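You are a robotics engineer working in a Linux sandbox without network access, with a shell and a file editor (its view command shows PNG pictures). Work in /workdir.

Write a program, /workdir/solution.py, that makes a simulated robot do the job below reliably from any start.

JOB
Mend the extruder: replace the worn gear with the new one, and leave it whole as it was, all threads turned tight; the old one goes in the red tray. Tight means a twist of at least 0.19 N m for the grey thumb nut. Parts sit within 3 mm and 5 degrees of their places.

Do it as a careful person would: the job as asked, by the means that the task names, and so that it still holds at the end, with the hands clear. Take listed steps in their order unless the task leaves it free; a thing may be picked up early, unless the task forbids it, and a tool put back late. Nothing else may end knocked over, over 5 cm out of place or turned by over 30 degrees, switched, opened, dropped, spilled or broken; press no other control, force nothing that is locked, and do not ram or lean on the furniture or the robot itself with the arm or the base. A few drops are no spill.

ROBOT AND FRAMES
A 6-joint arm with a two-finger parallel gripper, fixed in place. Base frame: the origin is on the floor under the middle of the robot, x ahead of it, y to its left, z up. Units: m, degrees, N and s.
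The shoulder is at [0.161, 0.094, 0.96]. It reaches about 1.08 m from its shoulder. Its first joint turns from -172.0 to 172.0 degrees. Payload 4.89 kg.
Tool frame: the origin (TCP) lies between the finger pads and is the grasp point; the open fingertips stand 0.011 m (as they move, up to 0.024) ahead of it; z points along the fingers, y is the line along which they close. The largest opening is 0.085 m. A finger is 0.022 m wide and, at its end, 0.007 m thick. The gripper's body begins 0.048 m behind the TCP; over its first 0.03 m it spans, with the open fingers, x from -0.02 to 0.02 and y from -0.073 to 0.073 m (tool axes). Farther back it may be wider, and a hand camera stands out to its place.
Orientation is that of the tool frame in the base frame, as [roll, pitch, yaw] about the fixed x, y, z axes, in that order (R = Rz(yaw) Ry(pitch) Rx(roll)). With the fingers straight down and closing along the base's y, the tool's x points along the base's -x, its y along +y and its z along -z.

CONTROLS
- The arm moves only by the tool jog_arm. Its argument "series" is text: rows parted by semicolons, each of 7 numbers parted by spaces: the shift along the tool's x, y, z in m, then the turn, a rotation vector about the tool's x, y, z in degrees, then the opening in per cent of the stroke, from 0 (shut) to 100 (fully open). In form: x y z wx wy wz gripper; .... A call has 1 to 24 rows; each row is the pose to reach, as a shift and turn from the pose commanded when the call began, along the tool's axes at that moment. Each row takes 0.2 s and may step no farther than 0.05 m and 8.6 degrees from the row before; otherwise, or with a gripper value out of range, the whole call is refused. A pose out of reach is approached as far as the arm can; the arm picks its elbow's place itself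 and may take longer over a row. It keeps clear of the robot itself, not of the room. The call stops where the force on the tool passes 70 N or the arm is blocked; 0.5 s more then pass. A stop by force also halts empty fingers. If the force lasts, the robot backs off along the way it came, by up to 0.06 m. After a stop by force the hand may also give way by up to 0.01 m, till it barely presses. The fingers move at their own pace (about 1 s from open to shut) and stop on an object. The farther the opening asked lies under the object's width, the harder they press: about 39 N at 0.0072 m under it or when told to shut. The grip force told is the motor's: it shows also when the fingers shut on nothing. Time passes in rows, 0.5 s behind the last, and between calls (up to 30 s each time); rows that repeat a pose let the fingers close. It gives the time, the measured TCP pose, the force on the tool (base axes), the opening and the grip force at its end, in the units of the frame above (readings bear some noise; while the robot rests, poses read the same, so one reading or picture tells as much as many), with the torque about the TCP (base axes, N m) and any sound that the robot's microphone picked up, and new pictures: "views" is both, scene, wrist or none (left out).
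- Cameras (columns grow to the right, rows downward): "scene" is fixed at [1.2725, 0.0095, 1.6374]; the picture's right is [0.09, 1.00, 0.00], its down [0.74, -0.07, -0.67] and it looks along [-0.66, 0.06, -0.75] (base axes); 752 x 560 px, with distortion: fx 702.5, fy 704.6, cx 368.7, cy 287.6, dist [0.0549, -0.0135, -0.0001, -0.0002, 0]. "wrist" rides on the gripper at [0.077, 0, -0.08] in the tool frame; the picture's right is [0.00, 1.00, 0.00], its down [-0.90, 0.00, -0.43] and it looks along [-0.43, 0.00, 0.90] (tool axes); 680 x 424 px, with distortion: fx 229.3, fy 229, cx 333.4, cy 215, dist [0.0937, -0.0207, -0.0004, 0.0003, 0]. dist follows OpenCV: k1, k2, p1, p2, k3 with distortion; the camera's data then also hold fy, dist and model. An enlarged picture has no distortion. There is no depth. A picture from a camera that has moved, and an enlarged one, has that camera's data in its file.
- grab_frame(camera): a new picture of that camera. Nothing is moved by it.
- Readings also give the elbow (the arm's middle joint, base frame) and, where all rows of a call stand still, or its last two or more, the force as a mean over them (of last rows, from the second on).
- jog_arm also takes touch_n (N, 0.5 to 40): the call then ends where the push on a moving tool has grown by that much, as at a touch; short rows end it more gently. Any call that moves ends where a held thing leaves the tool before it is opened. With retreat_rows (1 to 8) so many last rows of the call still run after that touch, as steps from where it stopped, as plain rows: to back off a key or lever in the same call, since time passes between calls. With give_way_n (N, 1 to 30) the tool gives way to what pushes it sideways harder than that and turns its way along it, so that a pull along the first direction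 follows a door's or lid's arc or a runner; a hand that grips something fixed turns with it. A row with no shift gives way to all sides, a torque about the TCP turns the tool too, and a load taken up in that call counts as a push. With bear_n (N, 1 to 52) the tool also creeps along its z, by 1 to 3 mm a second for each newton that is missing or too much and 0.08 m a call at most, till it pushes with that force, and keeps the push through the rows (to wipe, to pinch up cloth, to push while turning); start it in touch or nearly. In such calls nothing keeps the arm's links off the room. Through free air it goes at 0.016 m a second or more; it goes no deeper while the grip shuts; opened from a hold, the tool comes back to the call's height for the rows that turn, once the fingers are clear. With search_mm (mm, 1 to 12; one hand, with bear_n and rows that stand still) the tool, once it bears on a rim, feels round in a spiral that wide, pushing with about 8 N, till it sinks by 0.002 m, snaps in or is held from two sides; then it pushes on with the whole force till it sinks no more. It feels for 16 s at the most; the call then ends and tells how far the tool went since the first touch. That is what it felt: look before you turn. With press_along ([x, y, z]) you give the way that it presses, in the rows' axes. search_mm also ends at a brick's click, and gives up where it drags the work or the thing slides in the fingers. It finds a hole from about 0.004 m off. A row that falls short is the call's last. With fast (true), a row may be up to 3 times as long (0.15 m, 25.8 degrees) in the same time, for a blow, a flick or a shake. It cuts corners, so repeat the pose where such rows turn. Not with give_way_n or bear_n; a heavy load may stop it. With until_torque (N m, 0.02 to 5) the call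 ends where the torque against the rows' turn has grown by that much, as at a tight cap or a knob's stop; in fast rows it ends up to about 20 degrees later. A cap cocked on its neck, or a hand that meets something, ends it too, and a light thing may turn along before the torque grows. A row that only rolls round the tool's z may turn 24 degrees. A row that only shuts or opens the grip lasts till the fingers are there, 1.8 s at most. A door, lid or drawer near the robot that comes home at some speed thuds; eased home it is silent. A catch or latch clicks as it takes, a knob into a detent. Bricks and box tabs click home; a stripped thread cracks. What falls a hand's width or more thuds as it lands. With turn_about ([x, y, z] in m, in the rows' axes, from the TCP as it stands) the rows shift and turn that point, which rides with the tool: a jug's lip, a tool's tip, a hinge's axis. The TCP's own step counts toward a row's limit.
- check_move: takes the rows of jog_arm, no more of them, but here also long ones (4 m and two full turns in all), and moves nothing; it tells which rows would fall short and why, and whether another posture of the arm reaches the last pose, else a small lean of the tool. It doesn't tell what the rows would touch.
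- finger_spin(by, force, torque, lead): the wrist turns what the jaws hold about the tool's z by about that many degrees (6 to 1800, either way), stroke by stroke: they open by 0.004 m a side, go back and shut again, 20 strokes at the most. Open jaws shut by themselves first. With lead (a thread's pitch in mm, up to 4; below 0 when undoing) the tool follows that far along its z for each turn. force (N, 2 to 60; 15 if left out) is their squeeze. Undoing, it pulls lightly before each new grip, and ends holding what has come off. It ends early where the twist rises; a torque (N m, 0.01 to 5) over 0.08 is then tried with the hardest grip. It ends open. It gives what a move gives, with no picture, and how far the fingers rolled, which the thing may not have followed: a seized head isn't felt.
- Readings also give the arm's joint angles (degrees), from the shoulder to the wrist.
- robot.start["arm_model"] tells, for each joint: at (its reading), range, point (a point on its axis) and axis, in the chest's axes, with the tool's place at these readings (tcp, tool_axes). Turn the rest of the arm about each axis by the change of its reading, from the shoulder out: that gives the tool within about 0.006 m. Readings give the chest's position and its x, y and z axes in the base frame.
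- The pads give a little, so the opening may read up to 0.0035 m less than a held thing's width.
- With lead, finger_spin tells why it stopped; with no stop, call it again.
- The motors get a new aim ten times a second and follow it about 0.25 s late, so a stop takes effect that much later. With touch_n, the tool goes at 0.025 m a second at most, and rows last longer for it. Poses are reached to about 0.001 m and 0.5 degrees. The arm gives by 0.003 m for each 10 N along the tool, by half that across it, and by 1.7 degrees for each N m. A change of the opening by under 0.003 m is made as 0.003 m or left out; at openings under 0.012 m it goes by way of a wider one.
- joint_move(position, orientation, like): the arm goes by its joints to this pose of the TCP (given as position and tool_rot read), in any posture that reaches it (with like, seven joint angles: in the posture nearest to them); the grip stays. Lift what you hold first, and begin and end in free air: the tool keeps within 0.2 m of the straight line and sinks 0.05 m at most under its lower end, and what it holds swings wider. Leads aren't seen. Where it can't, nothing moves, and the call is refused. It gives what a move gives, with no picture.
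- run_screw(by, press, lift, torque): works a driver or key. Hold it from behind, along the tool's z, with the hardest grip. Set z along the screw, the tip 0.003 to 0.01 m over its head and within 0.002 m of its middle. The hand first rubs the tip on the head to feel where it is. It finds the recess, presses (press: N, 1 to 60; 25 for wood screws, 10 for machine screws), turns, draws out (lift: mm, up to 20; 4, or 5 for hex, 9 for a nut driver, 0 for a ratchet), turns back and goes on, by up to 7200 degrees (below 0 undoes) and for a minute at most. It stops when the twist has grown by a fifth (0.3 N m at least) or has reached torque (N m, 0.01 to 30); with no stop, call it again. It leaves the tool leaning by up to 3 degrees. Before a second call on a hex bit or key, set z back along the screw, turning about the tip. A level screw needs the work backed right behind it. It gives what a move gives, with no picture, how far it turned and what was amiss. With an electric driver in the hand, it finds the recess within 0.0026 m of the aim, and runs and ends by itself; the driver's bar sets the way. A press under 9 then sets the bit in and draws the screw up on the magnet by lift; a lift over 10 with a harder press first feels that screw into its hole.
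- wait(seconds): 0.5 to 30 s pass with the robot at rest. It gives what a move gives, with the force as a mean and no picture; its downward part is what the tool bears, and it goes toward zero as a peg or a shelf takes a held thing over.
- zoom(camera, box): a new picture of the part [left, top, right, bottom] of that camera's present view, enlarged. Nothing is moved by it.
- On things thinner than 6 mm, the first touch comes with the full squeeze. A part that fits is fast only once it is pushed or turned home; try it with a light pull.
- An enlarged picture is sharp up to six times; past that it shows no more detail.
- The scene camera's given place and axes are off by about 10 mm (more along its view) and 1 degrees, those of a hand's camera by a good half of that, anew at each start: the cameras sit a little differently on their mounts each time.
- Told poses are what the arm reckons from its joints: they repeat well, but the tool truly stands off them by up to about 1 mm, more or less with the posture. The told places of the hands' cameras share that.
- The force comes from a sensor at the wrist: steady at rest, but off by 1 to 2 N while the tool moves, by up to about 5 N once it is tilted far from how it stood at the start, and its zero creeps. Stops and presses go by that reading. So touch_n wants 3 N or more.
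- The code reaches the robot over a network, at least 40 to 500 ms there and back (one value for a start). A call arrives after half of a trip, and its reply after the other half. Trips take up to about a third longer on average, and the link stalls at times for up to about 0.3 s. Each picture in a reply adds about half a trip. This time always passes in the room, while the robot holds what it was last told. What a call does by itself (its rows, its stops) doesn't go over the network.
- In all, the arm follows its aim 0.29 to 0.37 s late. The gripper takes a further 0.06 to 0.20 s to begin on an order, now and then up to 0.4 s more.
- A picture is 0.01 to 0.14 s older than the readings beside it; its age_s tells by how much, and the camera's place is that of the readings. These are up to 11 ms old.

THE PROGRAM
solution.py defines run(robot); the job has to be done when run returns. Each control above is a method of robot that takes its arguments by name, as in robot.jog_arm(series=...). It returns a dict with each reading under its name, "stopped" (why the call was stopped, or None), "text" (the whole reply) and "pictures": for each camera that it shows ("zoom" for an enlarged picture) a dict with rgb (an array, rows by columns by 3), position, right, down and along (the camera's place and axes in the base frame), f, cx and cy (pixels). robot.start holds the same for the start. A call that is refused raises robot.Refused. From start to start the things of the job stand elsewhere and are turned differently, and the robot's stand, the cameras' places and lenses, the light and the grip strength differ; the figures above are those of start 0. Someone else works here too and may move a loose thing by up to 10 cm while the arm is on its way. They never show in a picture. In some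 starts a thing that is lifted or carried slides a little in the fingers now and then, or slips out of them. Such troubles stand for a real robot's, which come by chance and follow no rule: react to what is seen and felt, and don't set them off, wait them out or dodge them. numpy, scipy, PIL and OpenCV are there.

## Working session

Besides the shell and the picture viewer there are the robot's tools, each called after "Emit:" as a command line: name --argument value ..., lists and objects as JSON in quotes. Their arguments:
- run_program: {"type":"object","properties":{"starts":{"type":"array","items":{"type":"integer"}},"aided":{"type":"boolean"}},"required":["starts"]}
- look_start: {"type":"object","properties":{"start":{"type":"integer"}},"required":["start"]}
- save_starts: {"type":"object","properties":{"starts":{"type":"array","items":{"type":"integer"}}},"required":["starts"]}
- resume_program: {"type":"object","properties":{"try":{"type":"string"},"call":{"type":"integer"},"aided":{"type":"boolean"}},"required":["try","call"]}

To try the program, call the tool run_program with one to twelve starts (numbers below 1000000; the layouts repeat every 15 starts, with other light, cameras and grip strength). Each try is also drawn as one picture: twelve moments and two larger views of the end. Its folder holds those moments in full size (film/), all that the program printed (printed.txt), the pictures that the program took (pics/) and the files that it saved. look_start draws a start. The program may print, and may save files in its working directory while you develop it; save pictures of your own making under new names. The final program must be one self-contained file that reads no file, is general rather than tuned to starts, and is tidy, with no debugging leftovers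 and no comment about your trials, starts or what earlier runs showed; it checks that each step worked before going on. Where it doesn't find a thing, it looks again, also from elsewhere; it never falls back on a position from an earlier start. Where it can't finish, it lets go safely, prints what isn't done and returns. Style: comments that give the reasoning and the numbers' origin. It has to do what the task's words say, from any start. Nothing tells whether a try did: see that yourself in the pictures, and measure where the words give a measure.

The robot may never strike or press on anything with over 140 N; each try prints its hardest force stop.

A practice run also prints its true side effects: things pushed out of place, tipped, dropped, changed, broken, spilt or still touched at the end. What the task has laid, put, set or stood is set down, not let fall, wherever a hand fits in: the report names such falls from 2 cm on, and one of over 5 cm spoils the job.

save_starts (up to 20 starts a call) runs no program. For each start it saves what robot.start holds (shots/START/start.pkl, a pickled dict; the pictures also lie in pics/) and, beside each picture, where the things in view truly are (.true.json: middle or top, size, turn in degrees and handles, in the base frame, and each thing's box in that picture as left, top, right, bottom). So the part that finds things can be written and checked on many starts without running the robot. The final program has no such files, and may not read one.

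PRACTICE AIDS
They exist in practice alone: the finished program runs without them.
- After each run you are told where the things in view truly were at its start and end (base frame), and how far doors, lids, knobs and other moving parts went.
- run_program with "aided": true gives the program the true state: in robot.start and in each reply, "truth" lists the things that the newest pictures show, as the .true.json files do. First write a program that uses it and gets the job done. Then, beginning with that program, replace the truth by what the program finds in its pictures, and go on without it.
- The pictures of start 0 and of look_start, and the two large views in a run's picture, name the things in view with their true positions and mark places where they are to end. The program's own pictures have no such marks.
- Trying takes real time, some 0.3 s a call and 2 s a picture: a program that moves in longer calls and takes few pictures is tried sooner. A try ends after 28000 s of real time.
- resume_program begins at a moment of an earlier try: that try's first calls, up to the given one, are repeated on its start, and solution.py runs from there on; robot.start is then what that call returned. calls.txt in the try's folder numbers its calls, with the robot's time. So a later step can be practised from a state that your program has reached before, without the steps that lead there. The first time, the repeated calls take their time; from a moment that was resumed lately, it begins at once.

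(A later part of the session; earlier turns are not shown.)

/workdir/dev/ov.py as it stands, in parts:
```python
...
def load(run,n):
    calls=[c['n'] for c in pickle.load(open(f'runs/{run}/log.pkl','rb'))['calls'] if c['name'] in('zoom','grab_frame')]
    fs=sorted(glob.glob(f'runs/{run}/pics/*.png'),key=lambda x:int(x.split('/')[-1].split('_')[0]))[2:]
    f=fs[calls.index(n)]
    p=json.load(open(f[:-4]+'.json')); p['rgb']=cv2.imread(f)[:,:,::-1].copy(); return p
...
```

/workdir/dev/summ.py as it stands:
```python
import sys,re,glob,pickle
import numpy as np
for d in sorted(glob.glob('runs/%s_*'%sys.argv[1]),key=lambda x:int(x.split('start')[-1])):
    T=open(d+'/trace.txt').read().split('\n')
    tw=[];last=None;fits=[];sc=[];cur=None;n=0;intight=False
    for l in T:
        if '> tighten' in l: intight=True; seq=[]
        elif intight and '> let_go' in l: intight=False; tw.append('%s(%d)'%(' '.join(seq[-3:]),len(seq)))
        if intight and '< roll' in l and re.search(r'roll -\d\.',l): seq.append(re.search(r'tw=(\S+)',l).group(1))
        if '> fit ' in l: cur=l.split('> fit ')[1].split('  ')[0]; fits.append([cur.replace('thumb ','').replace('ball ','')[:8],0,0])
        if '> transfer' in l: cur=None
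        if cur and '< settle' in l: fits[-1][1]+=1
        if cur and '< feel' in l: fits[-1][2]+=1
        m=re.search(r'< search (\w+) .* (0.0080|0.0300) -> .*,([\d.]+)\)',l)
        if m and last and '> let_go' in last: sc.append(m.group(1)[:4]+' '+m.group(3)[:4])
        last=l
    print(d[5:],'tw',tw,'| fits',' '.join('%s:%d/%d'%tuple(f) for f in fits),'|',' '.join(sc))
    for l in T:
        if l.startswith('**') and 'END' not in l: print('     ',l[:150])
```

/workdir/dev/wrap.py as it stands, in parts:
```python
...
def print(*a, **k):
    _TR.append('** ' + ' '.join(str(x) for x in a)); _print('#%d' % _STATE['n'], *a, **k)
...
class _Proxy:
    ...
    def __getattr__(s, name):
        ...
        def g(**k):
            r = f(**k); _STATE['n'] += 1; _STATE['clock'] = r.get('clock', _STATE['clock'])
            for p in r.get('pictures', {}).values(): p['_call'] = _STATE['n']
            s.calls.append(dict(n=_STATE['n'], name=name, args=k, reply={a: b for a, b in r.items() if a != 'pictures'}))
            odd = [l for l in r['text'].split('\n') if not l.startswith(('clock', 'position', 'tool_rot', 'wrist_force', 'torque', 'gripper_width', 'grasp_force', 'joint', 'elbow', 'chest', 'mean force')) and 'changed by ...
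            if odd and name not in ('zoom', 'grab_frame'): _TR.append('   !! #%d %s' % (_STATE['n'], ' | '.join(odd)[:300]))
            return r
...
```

```bash
cd /workdir && python3 dev/summ.py 014 | grep -v -e breakaway -e "new gear is in"; grep -n -e '!!' -e '\*\*' runs/014_start130/trace.txt | cut -c1-260
```

```text
014_start120 tw ['0.29 0.34 0.37(6)', '0.27 0.36 0.41(5)'] | fits new gear:2/2 bearing:2/2 bridge:2/2 second n:2/2 first nu:4/4 | 
014_start121 tw ['0.18 0.32 0.38(5)', '0.29 0.27 0.37(6)'] | fits new gear:2/2 bearing:2/2 bridge:2/2 second n:2/2 first nu:4/4 | 
014_start122 tw ['0.32 0.42 0.42(7)', '0.21 0.37 0.33(4)'] | fits new gear:2/5 bearing:2/2 bridge:2/2 second n:2/2 first nu:4/4 | 
014_start123 tw ['0.31 0.25 0.34(5)', '0.19 0.29 0.43(5)'] | fits new gear:2/2 bearing:1/1 bearing:2/2 bridge:2/2 second n:2/2 first nu:4/4 | 
      ** ball bearing: it slipped out of the fingers
014_start124 tw ['0.30 0.21 0.44(5)', '0.17 0.36 0.34(5)'] | fits new gear:2/2 bearing:2/2 bridge:2/2 second n:2/2 first nu:4/4 | 
014_start125 tw ['0.29 0.38 0.44(6)', '0.14 0.33 0.42(5)'] | fits new gear:2/3 bearing:0/0 bearing:7/7 bridge:2/2 second n:2/2 first nu:4/4 | 
      ** ball bearing: it is not where it was
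014_start126 tw ['0.24 0.33 0.37(4)', '0.26 0.30 0.33(5)'] | fits new gear:2/2 bearing:2/2 bridge:2/2 second n:2/2 first nu:4/4 | 
014_start127 tw ['0.15 0.35 0.35(4)', '0.12 0.33 0.37(4)'] | fits new gear:2/3 bearing:3/3 bridge:2/2 second n:2/2 first nu:4/4 | 
014_start128 tw ['0.27 0.33 0.37(5)', '0.24 0.32 0.36(6)'] | fits new gear:2/2 bearing:2/2 bridge:2/2 second n:2/2 first nu:4/4 | 
014_start129 tw ['0.22 0.30 0.37(4)', '0.13 0.32 0.33(4)'] | fits new gear:3/4 bearing:2/2 bridge:2/2 second n:2/2 first nu:5/5 | 
014_start130 tw ['0.18 0.29 0.35(4)', '0.11 0.32 0.36(4)'] | fits new gear:2/4 bearing:2/2 bearing:2/3 bridge:2/2 second n:1/1 second n:2/2 first nu:4/4 | 
      ** ball bearing: it slipped out of the fingers
      ** second thumb nut: it slipped out of the fingers
014_start133 tw ['0.24 0.37 0.35(5)', '0.21 0.31 0.36(8)'] | fits new gear:2/2 bearing:2/2 bridge:2/2 second n:2/2 first nu:4/4 | 
261:   !! #247 stops so far: 1, the hardest at 70 N | stopped in row 1: the force on the tool passed its limit at 70 N (the readings are from after the stop); the commanded pose is now the measured one
263:** ball bearing: it slipped out of the fingers
265:   !! #248 stops so far: 1, the hardest at 70 N
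267:   !! #249 stops so far: 1, the hardest at 70 N
268:   !! #250 stops so far: 1, the hardest at 70 N
270:   !! #251 stops so far: 1, the hardest at 70 N
271:   !! #253 stops so far: 1, the hardest at 70 N
296:   !! #255 stops so far: 1, the hardest at 70 N
299:   !! #257 stops so far: 1, the hardest at 70 N
301:   !! #258 stops so far: 1, the hardest at 70 N
302:   !! #259 stops so far: 1, the hardest at 70 N
303:   !! #260 stops so far: 1, the hardest at 70 N
304:   !! #261 stops so far: 1, the hardest at 70 N
305:   !! #262 stops so far: 1, the hardest at 70 N
307:   !! #263 stops so far: 1, the hardest at 70 N
309:   !! #264 stops so far: 1, the hardest at 70 N
310:   !! #265 stops so far: 1, the hardest at 70 N
312:   !! #266 stops so far: 1, the hardest at 70 N
313:   !! #267 stops so far: 1, the hardest at 70 N
321:   !! #270 stops so far: 1, the hardest at 70 N
322:   !! #271 stops so far: 1, the hardest at 70 N
323:   !! #272 stops so far: 1, the hardest at 70 N
324:   !! #273 stops so far: 1, the hardest at 70 N
325:   !! #274 stops so far: 1, the hardest at 70 N
326:   !! #275 stops so far: 1, the hardest at 70 N
328:   !! #276 stops so far: 1, the hardest at 70 N
332:   !! #277 stops so far: 1, the hardest at 70 N
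333:   !! #278 stops so far: 1, the hardest at 70 N
340:   !! #280 stops so far: 1, the hardest at 70 N
345:   !! #282 stops so far: 1, the hardest at 70 N
346:   !! #283 stops so far: 1, the hardest at 70 N
351:   !! #285 stops so far: 1, the hardest at 70 N
352:   !! #286 stops so far: 1, the hardest at 70 N
353:   !! #287 stops so far: 1, the hardest at 70 N
354:   !! #288 stops so far: 1, the hardest at 70 N
355:   !! #289 stops so far: 1, the hardest at 70 N
357:   !! #290 stops so far: 1, the hardest at 70 N
359:   !! #291 stops so far: 1, the hardest at 70 N
363:   !! #293 stops so far: 1, the hardest at 70 N
364:   !! #294 stops so far: 1, the hardest at 70 N
365:   !! #295 stops so far: 1, the hardest at 70 N
372:   !! #298 stops so far: 1, the hardest at 70 N
373:   !! #299 stops so far: 1, the hardest at 70 N
374:   !! #300 stops so far: 1, the hardest at 70 N
375:   !! #301 stops so far: 1, the hardest at 70 N
376:   !! #302 stops so far: 1, the hardest at 70 N
377:   !! #303 stops so far: 1, the hardest at 70 N
379:   !! #304 stops so far: 1, the hardest at 70 N
383:   !! #305 stops so far: 1, the hardest at 70 N
384:   !! #306 stops so far: 1, the hardest at 70 N
391:   !! #308 stops so far: 1, the hardest at 70 N
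396:   !! #310 stops so far: 1, the hardest at 70 N
397:   !! #311 stops so far: 1, the hardest at 70 N
403:   !! #313 stops so far: 1, the hardest at 70 N
405:   !! #314 stops so far: 1, the hardest at 70 N
407:   !! #315 stops so far: 1, the hardest at 70 N
412:   !! #317 stops so far: 1, the hardest at 70 N
413:   !! #318 heard: thud | stops so far: 1, the hardest at 70 N | stopped in row 4: the held thing left the tool; the commanded pose is now the measured one
414:** second thumb nut: it slipped out of the fingers
416:   !! #319 stops so far: 1, the hardest at 70 N
418:   !! #320 stops so far: 1, the hardest at 70 N
420:   !! #321 stops so far: 1, the hardest at 70 N
421:   !! #323 stops so far: 1, the hardest at 70 N
447:   !! #325 stops so far: 1, the hardest at 70 N
450:   !! #327 stops so far: 1, the hardest at 70 N
452:   !! #329 stops so far: 1, the hardest at 70 N
454:   !! #331 stops so far: 1, the hardest at 70 N
457:   !! #333 stops so far: 1, the hardest at 70 N
460:   !! #335 stops so far: 1, the hardest at 70 N
463:   !! #337 stops so far: 1, the hardest at 70 N
467:   !! #340 stops so far: 1, the hardest at 70 N
470:   !! #342 stops so far: 1, the hardest at 70 N
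474:   !! #344 stops so far: 1, the hardest at 70 N
477:   !! #346 stops so far: 1, the hardest at 70 N
480:   !! #348 stops so far: 1, the hardest at 70 N
482:   !! #350 stops so far: 1, the hardest at 70 N
485:   !! #352 stops so far: 1, the hardest at 70 N
489:   !! #354 stops so far: 1, the hardest at 70 N
492:   !! #356 stops so far: 1, the hardest at 70 N
495:   !! #358 stops so far: 1, the hardest at 70 N
497:   !! #360 stops so far: 1, the hardest at 70 N
500:   !! #362 stops so far: 1, the hardest at 70 N
504:   !! #364 stops so far: 1, the hardest at 70 N
507:   !! #366 stops so far: 1, the hardest at 70 N
510:   !! #368 stops so far: 1, the hardest at 70 N
512:   !! #370 stops so far: 1, the hardest at 70 N
517:   !! #372 stops so far: 1, the hardest at 70 N
518:   !! #373 stops so far: 1, the hardest at 70 N
524:   !! #375 stops so far: 1, the hardest at 70 N
526:   !! #376 stops so far: 1, the hardest at 70 N
528:   !! #377 stops so far: 1, the hardest at 70 N
533:   !! #379 stops so far: 1, the hardest at 70 N
534:   !! #380 stops so far: 1, the hardest at 70 N
542:   !! #383 stops so far: 1, the hardest at 70 N
543:   !! #384 stops so far: 1, the hardest at 70 N
544:   !! #385 stops so far: 1, the hardest at 70 N
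545:   !! #386 stops so far: 1, the hardest at 70 N
546:   !! #387 stops so far: 1, the hardest at 70 N
547:   !! #388 stops so far: 1, the hardest at 70 N
549:   !! #389 stops so far: 1, the hardest at 70 N
553:   !! #390 stops so far: 1, the hardest at 70 N
555:   !! #391 stops so far: 1, the hardest at 70 N
558:   !! #392 stops so far: 1, the hardest at 70 N
560:   !! #393 stops so far: 1, the hardest at 70 N
561:   !! #394 stops so far: 1, the hardest at 70 N
563:   !! #395 stops so far: 1, the hardest at 70 N
564:   !! #396 stops so far: 1, the hardest at 70 N
566:   !! #397 stops so far: 1, the hardest at 70 N
567:   !! #398 stops so far: 1, the hardest at 70 N
569:   !! #399 stops so far: 1, the hardest at 70 N
570:   !! #400 stops so far: 1, the hardest at 70 N
572:   !! #401 stops so far: 1, the hardest at 70 N
573:   !! #402 stops so far: 1, the hardest at 70 N
575:   !! #403 stops so far: 1, the hardest at 70 N
576:   !! #404 stops so far: 1, the hardest at 70 N
578:   !! #405 stops so far: 1, the hardest at 70 N
579:   !! #406 stops so far: 1, the hardest at 70 N
581:   !! #407 stops so far: 1, the hardest at 70 N
582:   !! #408 stops so far: 1, the hardest at 70 N
585:   !! #409 stops so far: 1, the hardest at 70 N
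586:   !! #410 stops so far: 1, the hardest at 70 N
587:   !! #411 stops so far: 1, the hardest at 70 N
589:   !! #412 stops so far: 1, the hardest at 70 N
590:   !! #413 stops so far: 1, the hardest at 70 N
592:   !! #414 stops so far: 1, the hardest at 70 N
594:   !! #415 stops so far: 1, the hardest at 70 N
596:   !! #416 stops so far: 1, the hardest at 70 N
597:   !! #417 stops so far: 1, the hardest at 70 N
599:   !! #418 stops so far: 1, the hardest at 70 N
600:   !! #419 stops so far: 1, the hardest at 70 N
602:   !! #420 stops so far: 1, the hardest at 70 N | stopped in row 8: the torque grew by the amount asked; the commanded pose is now the measured one
604:   !! #421 stops so far: 1, the hardest at 70 N
606:   !! #422 stops so far: 1, the hardest at 70 N
608:   !! #423 stops so far: 1, the hardest at 70 N
610:   !! #424 stops so far: 1, the hardest at 70 N
613:   !! #425 stops so far: 1, the hardest at 70 N
614:   !! #426 stops so far: 1, the hardest at 70 N
620:   !! #427 stops so far: 1, the hardest at 70 N
625:   !! #429 stops so far: 1, the hardest at 70 N
626:   !! #430 stops so far: 1, the hardest at 70 N
632:   !! #432 stops so far: 1, the hardest at 70 N
633:   !! #433 stops so far: 1, the hardest at 70 N
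634:   !! #434 stops so far: 1, the hardest at 70 N
635:   !! #435 stops so far: 1, the hardest at 70 N
636:   !! #436 stops so far: 1, the hardest at 70 N
638:   !! #437 stops so far: 1, the hardest at 70 N
640:   !! #438 stops so far: 1, the hardest at 70 N
645:   !! #440 stops so far: 1, the hardest at 70 N
646:   !! #441 stops so far: 1, the hardest at 70 N
654:   !! #444 stops so far: 1, the hardest at 70 N
655:   !! #445 stops so far: 1, the hardest at 70 N
656:   !! #446 stops so far: 1, the hardest at 70 N
657:   !! #447 stops so far: 1, the hardest at 70 N
658:   !! #448 stops so far: 1, the hardest at 70 N
659:   !! #449 stops so far: 1, the hardest at 70 N
661:   !! #450 stops so far: 1, the hardest at 70 N
665:   !! #451 stops so far: 1, the hardest at 70 N
667:   !! #452 stops so far: 1, the hardest at 70 N
670:   !! #453 stops so far: 1, the hardest at 70 N
672:   !! #454 stops so far: 1, the hardest at 70 N
673:   !! #455 stops so far: 1, the hardest at 70 N
675:   !! #456 stops so far: 1, the hardest at 70 N
676:   !! #457 stops so far: 1, the hardest at 70 N
678:   !! #458 stops so far: 1, the hardest at 70 N
679:   !! #459 stops so far: 1, the hardest at 70 N
681:   !! #460 stops so far: 1, the hardest at 70 N
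682:   !! #461 stops so far: 1, the hardest at 70 N
684:   !! #462 stops so far: 1, the hardest at 70 N
685:   !! #463 stops so far: 1, the hardest at 70 N
687:   !! #464 stops so far: 1, the hardest at 70 N
688:   !! #465 stops so far: 1, the hardest at 70 N
690:   !! #466 stops so far: 1, the hardest at 70 N
691:   !! #467 stops so far: 1, the hardest at 70 N
693:   !! #468 stops so far: 1, the hardest at 70 N
694:   !! #469 stops so far: 1, the hardest at 70 N
697:   !! #470 stops so far: 1, the hardest at 70 N
698:   !! #471 stops so far: 1, the hardest at 70 N
699:   !! #472 stops so far: 1, the hardest at 70 N
701:   !! #473 stops so far: 1, the hardest at 70 N
702:   !! #474 stops so far: 1, the hardest at 70 N
704:   !! #475 stops so far: 1, the hardest at 70 N
706:   !! #476 stops so far: 1, the hardest at 70 N
708:   !! #477 stops so far: 1, the hardest at 70 N
709:   !! #478 stops so far: 1, the hardest at 70 N
711:   !! #479 stops so far: 1, the hardest at 70 N
712:   !! #480 stops so far: 1, the hardest at 70 N
714:   !! #481 stops so far: 1, the hardest at 70 N | stopped in row 8: the torque grew by the amount asked; the commanded pose is now the measured one
716:   !! #482 stops so far: 1, the hardest at 70 N
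718:   !! #483 stops so far: 1, the hardest at 70 N
720:   !! #484 stops so far: 1, the hardest at 70 N
722:   !! #485 stops so far: 1, the hardest at 70 N
725:   !! #486 stops so far: 1, the hardest at 70 N
726:   !! #487 stops so far: 1, the hardest at 70 N
727:   !! #488 stops so far: 1, the hardest at 70 N
728:   !! #489 stops so far: 1, the hardest at 70 N
731:   !! #491 stops so far: 1, the hardest at 70 N
733:   !! #492 stops so far: 1, the hardest at 70 N
735:   !! #493 stops so far: 1, the hardest at 70 N
737:   !! #494 stops so far: 1, the hardest at 70 N
738:   !! #495 stops so far: 1, the hardest at 70 N
739:   !! #496 stops so far: 1, the hardest at 70 N
740:   !! #497 stops so far: 1, the hardest at 70 N
742:   !! #498 stops so far: 1, the hardest at 70 N
744:   !! #499 stops so far: 1, the hardest at 70 N
746:   !! #500 stops so far: 1, the hardest at 70 N
748:   !! #501 stops so far: 1, the hardest at 70 N
750:   !! #502 stops so far: 1, the hardest at 70 N
752:   !! #503 stops so far: 1, the hardest at 70 N
754:   !! #504 stops so far: 1, the hardest at 70 N
756:   !! #505 stops so far: 1, the hardest at 70 N
758:   !! #506 stops so far: 1, the hardest at 70 N
760:   !! #507 stops so far: 1, the hardest at 70 N
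762:   !! #508 stops so far: 1, the hardest at 70 N
764:   !! #509 stops so far: 1, the hardest at 70 N
766:   !! #510 stops so far: 1, the hardest at 70 N
768:** breakaway first thumb nut 0.26 0.26 0.21 0.18 0.13 0.11 0.08 0.07 0.06 0.03 0.03 0.03 0.03 0.04
769:   !! #511 stops so far: 1, the hardest at 70 N
770:   !! #512 stops so far: 1, the hardest at 70 N
771:   !! #513 stops so far: 1, the hardest at 70 N
774:   !! #515 stops so far: 1, the hardest at 70 N
776:   !! #516 stops so far: 1, the hardest at 70 N
778:   !! #517 stops so far: 1, the hardest at 70 N
780:   !! #518 stops so far: 1, the hardest at 70 N
781:   !! #519 stops so far: 1, the hardest at 70 N
782:   !! #520 stops so far: 1, the hardest at 70 N
783:   !! #521 stops so far: 1, the hardest at 70 N
785:   !! #522 stops so far: 1, the hardest at 70 N
787:   !! #523 stops so far: 1, the hardest at 70 N
789:   !! #524 stops so far: 1, the hardest at 70 N
791:   !! #525 stops so far: 1, the hardest at 70 N
793:   !! #526 stops so far: 1, the hardest at 70 N
795:   !! #527 stops so far: 1, the hardest at 70 N
797:   !! #528 stops so far: 1, the hardest at 70 N
799:   !! #529 stops so far: 1, the hardest at 70 N
801:   !! #530 stops so far: 1, the hardest at 70 N
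803:   !! #531 stops so far: 1, the hardest at 70 N
805:   !! #532 stops so far: 1, the hardest at 70 N
807:   !! #533 stops so far: 1, the hardest at 70 N
809:   !! #534 stops so far: 1, the hardest at 70 N
811:** breakaway second thumb nut 0.23 0.30 0.28 0.24 0.19 0.16 0.14 0.11 0.07 0.08 0.02 0.01 0.04 0.06
812:   !! #535 stops so far: 1, the hardest at 70 N
813:   !! #536 stops so far: 1, the hardest at 70 N
816:   !! #537 stops so far: 1, the hardest at 70 N
817:   !! #538 stops so far: 1, the hardest at 70 N
818:   !! #539 stops so far: 1, the hardest at 70 N
819:** The new gear is in, both nuts are tight and the worn gear lies in the tray.
820:** END t=993 calls=539
```

```bash
cd /workdir && sed -i "s/and 'changed by as much' not in l\]/and 'changed by as much' not in l and not l.startswith('stops so far')]/" dev/wrap.py; grep -v 'stops so far: 1, the hardest at 70 N$' runs/014_start130/trace.txt | sed -n 235,330p | cut -c1-230; python3 - <<'E'
import pickle
L=pickle.load(open('runs/014_start130/log.pkl','rb'))
for c in L['calls'][242:249]:
    r=c['reply']; print(c['n'],c['name'],{k:(v[:150] if isinstance(v,str) else v) for k,v in c['args'].items()}); print('   ',r['clock'],r.get('position'),r.get('wrist_force'),r.get('gripper_width'),r.get('grasp_force'),r['stopped'])
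E
```

```text
  > take ball bearing  [#227 t=444]
   > pick_up ball bearing  [#227 t=444]
    > locate ball bearing BEARING [0.6780 -0.0507 0.8004 -79.7573] ()  [#227 t=444]
     < search BEARING [0.6780 -0.0507 0.8004 -79.7573] 0.0500 () -> ([0.6771 -0.0508 0.8004 0.0000],1.0000) pic#229
     < trace BEARING [0.6771 -0.0508 0.8004 0.0000] 0.0022 -> [0.6772 -0.0510 0.8004 -0.0000] q=(48, 24.0, 0.03) pic#229
    < locate  -> ([0.6772 -0.0510 0.8004 -0.0000],view)
    < best_grip ball bearing [0.6772 -0.0510 0.8004 -0.0000] view -> (-4.7292,0)
    > close_look ball bearing [0.6772 -0.0510 0.8004 -0.0000] 0.0080  [#231 t=453]
     < search BEARING [0.6772 -0.0510 0.8004 -0.0000] 0.0080 () -> ([0.6778 -0.0507 0.8004 0.0000],1.0000) pic#232
     < trace BEARING [0.6778 -0.0507 0.8004 0.0000] 0.0022 -> [0.6778 -0.0506 0.8004 0.0000] q=(48, 24.0, 0.05) pic#232
    < close_look  -> [0.6778 -0.0506 0.8004 0.0000]
    > close_on ball bearing -4.7292 0.0000 0  [#232 t=453]
     < settle [0.6778 -0.0506 0.8356] -4.7292 0.0000 -> None miss=[0.0810 -0.8302 -0.2012]
     < feel 0.8256 4 -> False p=[0.6780 -0.0513 0.8256] tw=0.01 w=0.0344 j6=-13 
    > close_look ball bearing [0.6778 -0.0506 0.8004 0.0000] 0.0040  [#239 t=463]
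     < search BEARING [0.6778 -0.0506 0.8004 0.0000] 0.0040 () -> ([0.6776 -0.0512 0.8004 0.0000],1.0000) pic#240
     < trace BEARING [0.6776 -0.0512 0.8004 0.0000] 0.0022 -> [0.6777 -0.0510 0.8004 0.0000] q=(48, 24.0, 0.03) pic#240
    < close_look  -> [0.6777 -0.0510 0.8004 0.0000]
  > close_look ball bearing [0.8202 0.0428 0.9347 4.8010] 0.0040  [#242 t=467]
   < search BEARING [0.8202 0.0428 0.9347 4.8010] 0.0040 () -> ([0.8203 0.0429 0.9347 0.0000],1.0000) pic#243
   < trace BEARING [0.8203 0.0429 0.9347 0.0000] 0.0022 -> [0.8202 0.0429 0.9347 0.0000] q=(48, 24.0, 0.04) pic#243
  < close_look  -> [0.8202 0.0429 0.9347 0.0000]
  > sight_extruder   [#243 t=467]
   < trace DECK [0.8197 0.0507 0.8004 -89.8575] 0.0040 -> [0.8198 0.0507 0.8004 -89.8529] q=(75, 25.6, -0.01) pic#244
  > thread_on ball bearing [0.8201 0.0425 0.9057] 0.1425  [#244 t=467]
   < settle [0.8201 0.0425 0.9227] 0.1425 0.0000 -> None miss=[0.3957 -0.1732 -0.4014]
   !! #247 stops so far: 1, the hardest at 70 N | stopped in row 1: the force on the tool passed its limit at 70 N (the readings are from after the stop); the commanded pose is now the measured one
   < feel 0.9017 5 -> True p=[0.8206 0.0408 0.9263] tw=-0.01 w=0.0000 j6=-7 stopped in row 1: the force on the tool passed its
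** ball bearing: it slipped out of the fingers
 > clear_hand   [#247 t=471]
  > let_go   [#248 t=473]
 > hunt ball bearing  [#250 t=476]
  < search BEARING [0.8204 0.0410 0.8004 0.0000] 0.0700 () -> ([0.8389 0.0126 0.8004 0.0000],0.3156) pic#252
  < search BEARING [0.8389 0.0126 0.8004 0.0000] 0.0070 -> ([0.8199 -0.0064 0.8004 0.0000],0.0000) pic#254
  < search BEARING [0.8204 0.0410 0.8124 0.0000] 0.0700 () -> ([0.8426 0.0179 0.8124 0.0000],0.3191) pic#252
  < search BEARING [0.8426 0.0179 0.8124 0.0000] 0.0070 -> ([0.8236 -0.0011 0.8124 0.0000],0.0000) pic#254
  < search BEARING [0.8204 0.0410 0.8244 0.0000] 0.0700 () -> ([0.8366 0.0276 0.8244 0.0000],0.3166) pic#252
  < search BEARING [0.8366 0.0276 0.8244 0.0000] 0.0070 -> ([0.8176 0.0086 0.8244 0.0000],0.0000) pic#254
  < search BEARING [0.8204 0.0410 0.8364 0.0000] 0.0700 () -> ([0.8321 0.0314 0.8364 0.0000],0.3028) pic#252
  < search BEARING [0.8321 0.0314 0.8364 0.0000] 0.0070 -> ([0.8319 0.0383 0.8364 0.0000],0.0249) pic#254
  < search BEARING [0.8204 0.0410 0.8484 0.0000] 0.0700 () -> ([0.8306 0.0310 0.8484 0.0000],0.2776) pic#252
  < search BEARING [0.8306 0.0310 0.8484 0.0000] 0.0070 -> ([0.8304 0.0371 0.8484 0.0000],0.1629) pic#254
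  < search BEARING [0.8204 0.0410 0.8604 0.0000] 0.0700 () -> ([0.8250 0.0359 0.8604 0.0000],0.5852) pic#252
  < search BEARING [0.8250 0.0359 0.8604 0.0000] 0.0070 -> ([0.8304 0.0353 0.8604 0.0000],0.1752) pic#254
  < search BEARING [0.8204 0.0410 0.8724 0.0000] 0.0700 () -> ([0.8216 0.0396 0.8724 0.0000],0.9904) pic#252
  < search BEARING [0.8216 0.0396 0.8724 0.0000] 0.0070 -> ([0.8214 0.0446 0.8724 0.0000],0.9905) pic#254
  < search BEARING [0.8204 0.0410 0.8844 0.0000] 0.0700 () -> ([0.8183 0.0438 0.8844 0.0000],1.0000) pic#252
  < search BEARING [0.8183 0.0438 0.8844 0.0000] 0.0070 -> ([0.8184 0.0405 0.8844 0.0000],1.0000) pic#254
  < search BEARING [0.8204 0.0410 0.8964 0.0000] 0.0700 () -> ([0.8149 0.0475 0.8964 0.0000],0.8896) pic#252
  < search BEARING [0.8149 0.0475 0.8964 0.0000] 0.0070 -> ([0.8120 0.0495 0.8964 0.0000],0.1496) pic#254
  < search BEARING [0.8204 0.0410 0.9084 0.0000] 0.0700 () -> ([0.8115 0.0516 0.9084 0.0000],0.4863) pic#252
  < search BEARING [0.8115 0.0516 0.9084 0.0000] 0.0070 -> ([0.8116 0.0458 0.9084 0.0000],0.1382) pic#254
 < hunt  -> None pose=[0.8197 0.0421 0.8794 0.0000] seated=True
 > fit ball bearing  [#254 t=483]
  > take ball bearing  [#254 t=483]
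   > take_off ball bearing  [#254 t=483]
    > sight_extruder   [#255 t=486]
     < trace DECK [0.8198 0.0507 0.8004 -89.8529] 0.0040 -> [0.8199 0.0500 0.8004 -89.8403] q=(77, 27.9, 0.08) pic#256
    > close_on ball bearing 0.1597  [#257 t=488]
     < settle [0.8199 0.0420 0.9156] 0.1597 0.0000 -> None miss=[0.7174 0.0068 -0.6012]
     < feel 0.9056 4 -> False p=[0.8207 0.0419 0.9049] tw=0.01 w=0.0339 j6=-7 
   < feel 0.9231 8 -> False p=[0.8207 0.0421 0.9230] tw=-0.02 w=0.0221 j6=-7 
  > close_look ball bearing [0.8199 0.0420 0.9350 -89.8403] 0.0040  [#267 t=502]
   < search BEARING [0.8199 0.0420 0.9350 -89.8403] 0.0040 () -> ([0.8196 0.0421 0.9350 0.0000],1.0000) pic#268
   < trace BEARING [0.8196 0.0421 0.9350 0.0000] 0.0022 -> [0.8195 0.0422 0.9350 0.0000] q=(48, 24.0, 0.07) pic#268
  < close_look  -> [0.8195 0.0422 0.9350 0.0000]
  > sight_extruder   [#268 t=502]
   < trace DECK [0.8199 0.0500 0.8004 -89.8403] 0.0040 -> [0.8197 0.0502 0.8004 -89.8579] q=(74, 25.5, -0.03) pic#269
  > thread_on ball bearing [0.8209 0.0420 0.9051] 0.1597  [#269 t=502]
   < settle [0.8209 0.0420 0.9221] 0.1597 0.0000 -> None miss=[0.5757 0.5289 -0.7970]
   < feel 0.9011 5 -> True p=[0.8214 0.0425 0.9050] tw=0.01 w=0.0221 j6=-7 stopped in row 11: the force on the tool changed b
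  < thread_on  -> True
  > let_go   [#276 t=512]
  < search BEARING [0.8197 0.0422 0.8804 -89.8579] 0.0040 -> ([0.8198 0.0427 0.8804 0.0000],0.9821) pic#279
> carry_out fit bridge  [#279 t=515]
 > fit bridge  [#279 t=515]
  > take bridge  [#279 t=515]
   > pick_up bridge  [#279 t=515]
    > locate bridge BRIDGE [0.6602 0.1178 0.8004 90.3324] ()  [#279 t=515]
     < search BRIDGE [0.6602 0.1178 0.8004 90.3324] 0.0500 () -> ([0.6580 0.1183 0.8004 -90.0000],1.0000) pic#281
     < trace BRIDGE [0.6580 0.1183 0.8004 -90.0000] 0.0095 -> [0.6594 0.1176 0.8004 -89.5368] q=(72, 12.0, 0.01) pic#281
    < locate  -> ([0.6594 0.1176 0.8004 90.4632],view)
    < best_grip bridge [0.6594 0.1176 0.8004 90.4632] view -> (90.4632,0)
    > close_look bridge [0.6594 0.1176 0.8004 90.4632] 0.0080  [#283 t=527]
     < trace BRIDGE [0.6594 0.1176 0.8004 90.4632] 0.0080 -> [0.6602 0.1178 0.8004 90.3819] q=(70, 11.9, -0.07) pic#284
    < close_look  -> [0.6602 0.1178 0.8004 90.3819]
    > close_on bridge 90.3819 0.0000 0  [#284 t=527]
     < settle [0.6602 0.1178 0.8362] 90.3819 0.0000 -> None miss=[1.1351 0.2450 -0.7331]
     < feel 0.8252 4 -> False p=[0.6612 0.1181 0.8250] tw=0.02 w=0.0395 j6=-92 
    > close_look bridge [0.6602 0.1178 0.8004 90.3819] 0.0040  [#291 t=537]
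     < trace BRIDGE [0.6602 0.1178 0.8004 90.3819] 0.0040 -> [0.6610 0.1179 0.8004 90.7426] q=(64, 11.8, -0.1) pic#292
    < close_look  -> [0.6610 0.1179 0.8004 90.7426]
  > close_look bridge [0.8206 0.0505 0.9352 -89.6571] 0.0040  [#295 t=546]
   < trace BRIDGE [0.8206 0.0505 0.9352 -89.6571] 0.0040 -> [0.8205 0.0504 0.9352 -89.7699] q=(60, 12.0, -0.1) pic#296
  < close_look  -> [0.8205 0.0504 0.9352 -89.7699]
  > sight_extruder   [#296 t=546]
243 zoom {'camera': 'wrist', 'box': [269, 235, 382, 306]}Traceback (most recent call last):
  File "<stdin>", line 4, in <module>
KeyError: 'clock'
```

```bash
cd /workdir && cat > dev/calls.py <<'E'
import pickle,sys
L=pickle.load(open('runs/%s/log.pkl'%sys.argv[1],'rb'))
a,b=int(sys.argv[2]),int(sys.argv[3])
for c in L['calls'][a-1:b]:
    r=c['reply']; args=dict(c['args'])
    if 'series' in args:
        rows=args['series'].split(';'); args['series']='%d rows, last %s'%(len(rows),' '.join('%.4g'%float(v) for v in rows[-1].split()))
    print(c['n'],c['name'],args)
    if 'position' in r: print('    t',r.get('clock'),r.get('position'),'F',r.get('wrist_force'),'T',r.get('torque'),'w',r.get('gripper_width'),'g',r.get('grasp_force'),(r['stopped'] or '')[:70], [l for l in r['text'].split('\n') if l.startswith('heard')])
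E
python3 dev/calls.py 014_start130 238 250; grep -n -B6 -A3 'slipped' runs/014_start123/trace.txt | cut -c1-220; python3 dev/calls.py 014_start123 216 224
```

```text
238 jog_arm {'series': '3 rows, last 0 0 0.01 0 0 0 40', 'touch_n': 4}
    t 461.1 [0.678, -0.0513, 0.8256] F [-0.3, -0.5, 0.4] T [0.07, -0.04, 0.01] w 0.0344 g 0.1  []
239 jog_arm {'series': '2 rows, last 0 0 0 0 0 0 0'}
    t 463.1 [0.6781, -0.0513, 0.8257] F [-0.2, -0.4, 1.0] T [0.07, -0.04, 0.01] w 0.0213 g 48.4  []
240 zoom {'camera': 'wrist', 'box': [269, 235, 383, 306]}
241 jog_arm {'series': '4 rows, last -0 -0 -0.1348 0 0 0 0'}
    t 465.3 [0.6783, -0.0513, 0.9605] F [-0.4, -0.2, 0.3] T [0.04, -0.08, -0.02] w 0.0213 g 48.6  []
242 jog_arm {'series': '5 rows, last -0.1341 0.1045 0 -0 -0 -4.872 0'}
    t 467.4 [0.8206, 0.0427, 0.96] F [-0.4, -0.5, 0.7] T [0.08, -0.08, 0.0] w 0.0213 g 48.9  []
243 zoom {'camera': 'wrist', 'box': [269, 235, 382, 306]}
244 zoom {'camera': 'wrist', 'box': [236, 135, 445, 265]}
245 jog_arm {'series': '1 rows, last -4.8e-05 -5.1e-05 0 0 0 0 0'}
    t 469.4 [0.8205, 0.0424, 0.9601] F [-0.3, -0.5, 0.2] T [0.08, -0.06, 0.0] w 0.0213 g 48.8  []
246 jog_arm {'series': '1 rows, last 0 0 0.03766 0 0 0 0'}
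    t 470.5 [0.8205, 0.0423, 0.9223] F [0.0, -0.3, 0.4] T [0.06, -0.02, 0.01] w 0.0213 g 48.6  []
247 jog_arm {'series': '11 rows, last 0 0 0.021 0 0 0 0', 'touch_n': 5}
    t 471.3 [0.8206, 0.0408, 0.9263] F [-0.6, -0.8, 0.6] T [0.12, -0.09, -0.01] w 0.0 g 38.7 stopped in row 1: the force on the tool passed its limit at 70 N (the  []
248 jog_arm {'series': '2 rows, last 0 0 0 0 0 0 0'}
    t 472.7 [0.8207, 0.0408, 0.9259] F [0.0, -0.2, 0.5] T [0.04, 0.0, -0.02] w 0.0 g 39.2  []
249 jog_arm {'series': '2 rows, last 0 0 0 0 0 0 40'}
    t 474.6 [0.8207, 0.0408, 0.9259] F [-0.2, -0.2, 0.1] T [0.04, -0.04, -0.01] w 0.0339 g 0.1  []
250 jog_arm {'series': '1 rows, last 0 -5.9e-05 -0.03406 -0.1 -0 0 40'}
    t 475.8 [0.8206, 0.0408, 0.9596] F [-0.1, 0.1, 0.1] T [-0.01, -0.02, -0.02] w 0.0339 g 0.1  []
244-     < feel 0.8254 4 -> False p=[0.7375 -0.2177 0.8252] tw=0.01 w=0.0344 j6=-26 
245-    > close_look ball bearing [0.7376 -0.2179 0.8002 0.0000] 0.0040  [#220 t=422]
246-     < search BEARING [0.7376 -0.2179 0.8002 0.0000] 0.0040 () -> ([0.7377 -0.2177 0.8002 0.0000],1.0000) pic#221
247-     < trace BEARING [0.7377 -0.2177 0.8002 0.0000] 0.0022 -> [0.7376 -0.2176 0.8002 0.0000] q=(48, 24.0, 0.03) pic#221
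248-    < close_look  -> [0.7376 -0.2176 0.8002 0.0000]
249-   !! #222 heard: thud | stopped in row 4: the held thing left the tool; the commanded pose is now the measured one
250:** ball bearing: it slipped out of the fingers
251- > clear_hand   [#222 t=425]
252-  > let_go   [#223 t=426]
253- > hunt ball bearing  [#224 t=428]
216 jog_arm {'series': '6 rows, last 0 -0 0.1138 -0 0 -0 40', 'touch_n': 6}
    t 417.8 [0.7376, -0.218, 0.8467] F [0.0, 0.0, 0.5] T [0.01, -0.01, 0.01] w 0.0344 g 0.1  []
217 zoom {'camera': 'wrist', 'box': [277, 229, 391, 300]}
218 jog_arm {'series': '1 rows, last 3.1e-05 0.000103 0.011 0 0 0 40'}
    t 419.2 [0.7376, -0.2177, 0.8352] F [-0.7, -0.1, 0.9] T [0.02, -0.1, 0.01] w 0.0344 g 0.0  []
219 jog_arm {'series': '3 rows, last 0 -0 0.01 0 0 0 40', 'touch_n': 4}
    t 420.6 [0.7375, -0.2177, 0.8252] F [-0.5, -0.4, 0.9] T [0.05, -0.09, 0.01] w 0.0344 g 0.0  []
220 jog_arm {'series': '2 rows, last 0 0 0 0 0 0 0'}
    t 422.3 [0.7375, -0.2177, 0.8253] F [-0.3, -0.1, 0.6] T [0.0, -0.06, 0.0] w 0.022 g 41.9  []
221 zoom {'camera': 'wrist', 'box': [277, 259, 391, 330]}
222 jog_arm {'series': '4 rows, last -0 0 -0.1348 0 0 0 0'}
    t 424.6 [0.7375, -0.2178, 0.9602] F [-0.9, -0.4, 0.2] T [0.08, -0.13, -0.02] w 0.0 g 20.5 stopped in row 4: the held thing left the tool; the commanded pose is  ['heard: thud']
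223 jog_arm {'series': '2 rows, last 0 0 0 0 0 0 0'}
    t 425.9 [0.7375, -0.2178, 0.9601] F [-1.1, -0.5, -0.1] T [0.08, -0.16, -0.01] w 0.0 g 34.3  []
224 jog_arm {'series': '2 rows, last 0 0 0 0 0 0 40'}
    t 427.7 [0.7375, -0.2178, 0.9601] F [-1.0, -0.3, 0.2] T [0.06, -0.16, -0.02] w 0.034 g 0.1  []
```

```bash
cd /workdir && grep -n -e '< hunt' -e '> hunt' -e '> locate' -e '< locate' runs/014_start123/trace.txt | cut -c1-200 | sed -n 5,20p; grep -v 'stops so far: 1, the hardest at 70 N$' runs/014_start130/trace.txt | grep -n -B8 -A45 'heard: thud' | grep -v '< search' | cut -c1-200; grep -n -B5 -A70 'not where it was' runs/014_start125/trace.txt | grep -v '< search' | cut -c1-200
```

```text
203:    > locate new gear NEW_GEAR [0.7812 -0.2938 0.8002 0.0000] ()  [#189 t=376]
206:    < locate  -> ([0.7797 -0.2893 0.8002 0.0000],view)
233:    > locate ball bearing BEARING [0.7383 -0.2177 0.8002 -92.6693] ()  [#212 t=408]
236:    < locate  -> ([0.7376 -0.2180 0.8002 -0.0000],view)
253: > hunt ball bearing  [#224 t=428]
274: < hunt  -> None pose=[0.7375 -0.2179 0.8002 0.0000] seated=False
278:    > locate ball bearing BEARING [0.7375 -0.2179 0.8002 0.0000] ()  [#228 t=435]
281:    < locate  -> ([0.7375 -0.2179 0.8002 -0.0000],view)
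310:    > locate bridge BRIDGE [0.6610 -0.2067 0.8002 -90.0709] ()  [#247 t=465]
313:    < locate  -> ([0.6598 -0.2067 0.8002 -90.2307],view)
339:    > locate second thumb nut NUT [0.7026 -0.1045 0.8002 -8.7005] ([0.7196 -0.1586 0.8002 -13.1003])  [#266 t=496]
342:    < locate  -> ([0.7027 -0.1045 0.8002 -0.0000],view)
397:    > locate first thumb nut NUT [0.7196 -0.1586 0.8002 -13.1003] ([0.8204 -0.0459 0.8952 -90.0242])  [#324 t=625]
400:    < locate  -> ([0.7193 -0.1588 0.8002 -0.0000],view)
350-    < close_look  -> [0.7077 0.0455 0.8004 -0.0000]
351-    > close_on second thumb nut 3.9817 0.0000 0  [#312 t=572]
352-     < settle [0.7077 0.0455 0.8424] 3.9817 0.0000 -> None miss=[0.3226 0.2292 -0.2736]
353-     < feel 0.8264 4 -> False p=[0.7080 0.0456 0.8261] tw=0.01 w=0.0367 j6=-12 
354-    > close_look second thumb nut [0.7077 0.0455 0.8004 -0.0000] 0.0040  [#315 t=577]
356-     < trace NUT [0.7073 0.0455 0.8004 0.0000] 0.0023 -> [0.7074 0.0457 0.8004 -0.0000] q=(48, 24.0, 0.01) pic#316
357-    < close_look  -> [0.7074 0.0457 0.8004 -0.0000]
358:   !! #318 heard: thud | stops so far: 1, the hardest at 70 N | stopped in row 4: the held thing left the tool; the commanded pose is now the measured one
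359-** second thumb nut: it slipped out of the fingers
360- > clear_hand   [#318 t=581]
361-  > let_go   [#319 t=582]
362- > hunt second thumb nut  [#320 t=584]
383- < hunt  -> None pose=[0.8173 0.1026 0.8004 0.0000] seated=False
384- > fit second thumb nut  [#324 t=591]
385-  > take second thumb nut  [#324 t=591]
386-   > pick_up second thumb nut  [#324 t=591]
387-    > locate second thumb nut NUT [0.8173 0.1026 0.8004 0.0000] ([0.7202 -0.0086 0.8004 -0.7003])  [#324 t=591]
389-     < trace NUT [0.7978 0.1155 0.8004 0.0000] 0.0023 -> None q=(19, 7.2, -0.01) pic#326
393-     < trace NUT [0.8009 0.1138 0.8004 0.0000] 0.0023 -> None q=(17, 7.1, -0.0) pic#332
397-     < trace NUT [0.7976 0.1134 0.8004 0.0000] 0.0023 -> None q=(17, 7.1, -0.0) pic#336
399-     < trace NUT [0.7891 0.1235 0.8004 0.0000] 0.0023 -> None q=(16, 7.1, -0.0) pic#338
402-     < trace NUT [0.7066 0.2348 0.8004 0.0000] 0.0023 -> None q=(17, 6.9, 0.33) pic#341
278-     < trace BEARING [0.6660 -0.1369 0.7998 0.0000] 0.0022 -> [0.6660 -0.1370 0.7998 0.0000] q=(48, 24.0, 0.04) pic#225
279-    < locate  -> ([0.6660 -0.1370 0.7998 0.0000],view)
280-    < best_grip ball bearing [0.6660 -0.1370 0.7998 0.0000] view -> (-12.7237,0)
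281-    > close_look ball bearing [0.6660 -0.1370 0.7998 0.0000] 0.0080  [#227 t=426]
283:** ball bearing: it is not where it was
284- > clear_hand   [#228 t=426]
285- > hunt ball bearing  [#231 t=431]
306- < hunt  -> None pose=[0.6660 -0.1370 0.7998 0.0000] seated=False
307- > fit ball bearing  [#235 t=437]
308-  > take ball bearing  [#235 t=437]
309-   > pick_up ball bearing  [#235 t=437]
310-    > locate ball bearing BEARING [0.6660 -0.1370 0.7998 0.0000] ()  [#235 t=437]
315-     < trace BEARING [0.7022 -0.2282 0.7998 0.0000] 0.0022 -> [0.7023 -0.2281 0.7998 -0.0000] q=(48, 24.0, 0.03) pic#243
316-    < locate  -> ([0.7023 -0.2281 0.7998 -0.0000],view)
317-    < best_grip ball bearing [0.7023 -0.2281 0.7998 -0.0000] view -> (-19.5405,0)
318-    > close_look ball bearing [0.7023 -0.2281 0.7998 -0.0000] 0.0080  [#245 t=456]
320-     < trace BEARING [0.7022 -0.2279 0.7998 0.0000] 0.0022 -> [0.7020 -0.2279 0.7998 0.0000] q=(48, 24.0, 0.06) pic#246
321-    < close_look  -> [0.7020 -0.2279 0.7998 0.0000]
322-    > close_on ball bearing -19.5405 0.0000 0  [#246 t=456]
323-     < settle [0.7020 -0.2279 0.8350] -19.5405 0.0000 -> None miss=[0.1554 0.0597 -0.2988]
324-     < feel 0.8250 4 -> False p=[0.7022 -0.2278 0.8252] tw=0.02 w=0.0343 j6=-12 
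325-    > close_look ball bearing [0.7020 -0.2279 0.7998 0.0000] 0.0040  [#249 t=461]
327-     < trace BEARING [0.7022 -0.2277 0.7998 0.0000] 0.0022 -> [0.7022 -0.2277 0.7998 0.0000] q=(48, 24.0, 0.06) pic#250
328-    < close_look  -> [0.7022 -0.2277 0.7998 0.0000]
329-  > close_look ball bearing [0.8203 -0.0564 0.9342 19.7000] 0.0040  [#252 t=465]
331-   < trace BEARING [0.8204 -0.0563 0.9342 0.0000] 0.0022 -> [0.8202 -0.0564 0.9342 -0.0000] q=(48, 24.0, 0.09) pic#253
332-  < close_look  -> [0.8202 -0.0564 0.9342 -0.0000]
333-  > sight_extruder   [#253 t=465]
334-   < trace DECK [0.8203 -0.0495 0.7998 -89.9558] 0.0040 -> [0.8205 -0.0493 0.7998 -89.9587] q=(75, 26.1, 0.06) pic#254
335-  > thread_on ball bearing [0.8205 -0.0574 0.9052] 0.0442  [#254 t=465]
336-   < settle [0.8205 -0.0574 0.9222] 0.0442 0.0000 -> None miss=[-0.2553 0.4378 0.2002]
337-   < feel 0.9012 5 -> True p=[0.8201 -0.0576 0.9175] tw=0.00 w=0.0216 j6=-14 stopped in row 5: the force on the tool changed by
338-   < settle [0.8205 -0.0574 0.9222] 0.0442 0.0000 -> None miss=[-0.1553 0.9378 0.1002]
339-   < feel 0.9012 5 -> True p=[0.8200 -0.0573 0.9177] tw=0.02 w=0.0216 j6=-14 stopped in row 6: the force on the tool changed by
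340-   < settle [0.8214 -0.0574 0.9222] 0.0442 0.0000 -> None miss=[-0.1553 0.0378 -0.0998]
341-   < feel 0.9012 5 -> True p=[0.8207 -0.0577 0.9178] tw=0.00 w=0.0216 j6=-14 stopped in row 5: the force on the tool changed by
342-   < settle [0.8196 -0.0574 0.9222] 0.0442 0.0000 -> None miss=[0.3447 -0.1622 -0.1998]
343-   < feel 0.9012 5 -> True p=[0.8199 -0.0580 0.9099] tw=0.01 w=0.0216 j6=-14 stopped in row 8: the force on the tool changed by
344-   < settle [0.8209 -0.0567 0.9222] 0.0442 0.0000 -> None miss=[-0.0053 0.6584 0.8002]
345-   < feel 0.9012 5 -> True p=[0.8209 -0.0559 0.9185] tw=0.01 w=0.0216 j6=-14 stopped in row 5: the force on the tool changed by
346-   < settle [0.8200 -0.0582 0.9222] 0.0442 0.0000 -> None miss=[-0.4053 0.2172 0.4002]
347-   < feel 0.9012 5 -> True p=[0.8198 -0.0579 0.9049] tw=0.01 w=0.0216 j6=-14 stopped in row 11: the force on the tool changed b
348-  < thread_on  -> True
349-  > let_go   [#282 t=502]
351-> carry_out fit bridge  [#285 t=504]
352- > fit bridge  [#285 t=504]
353-  > take bridge  [#285 t=504]
```

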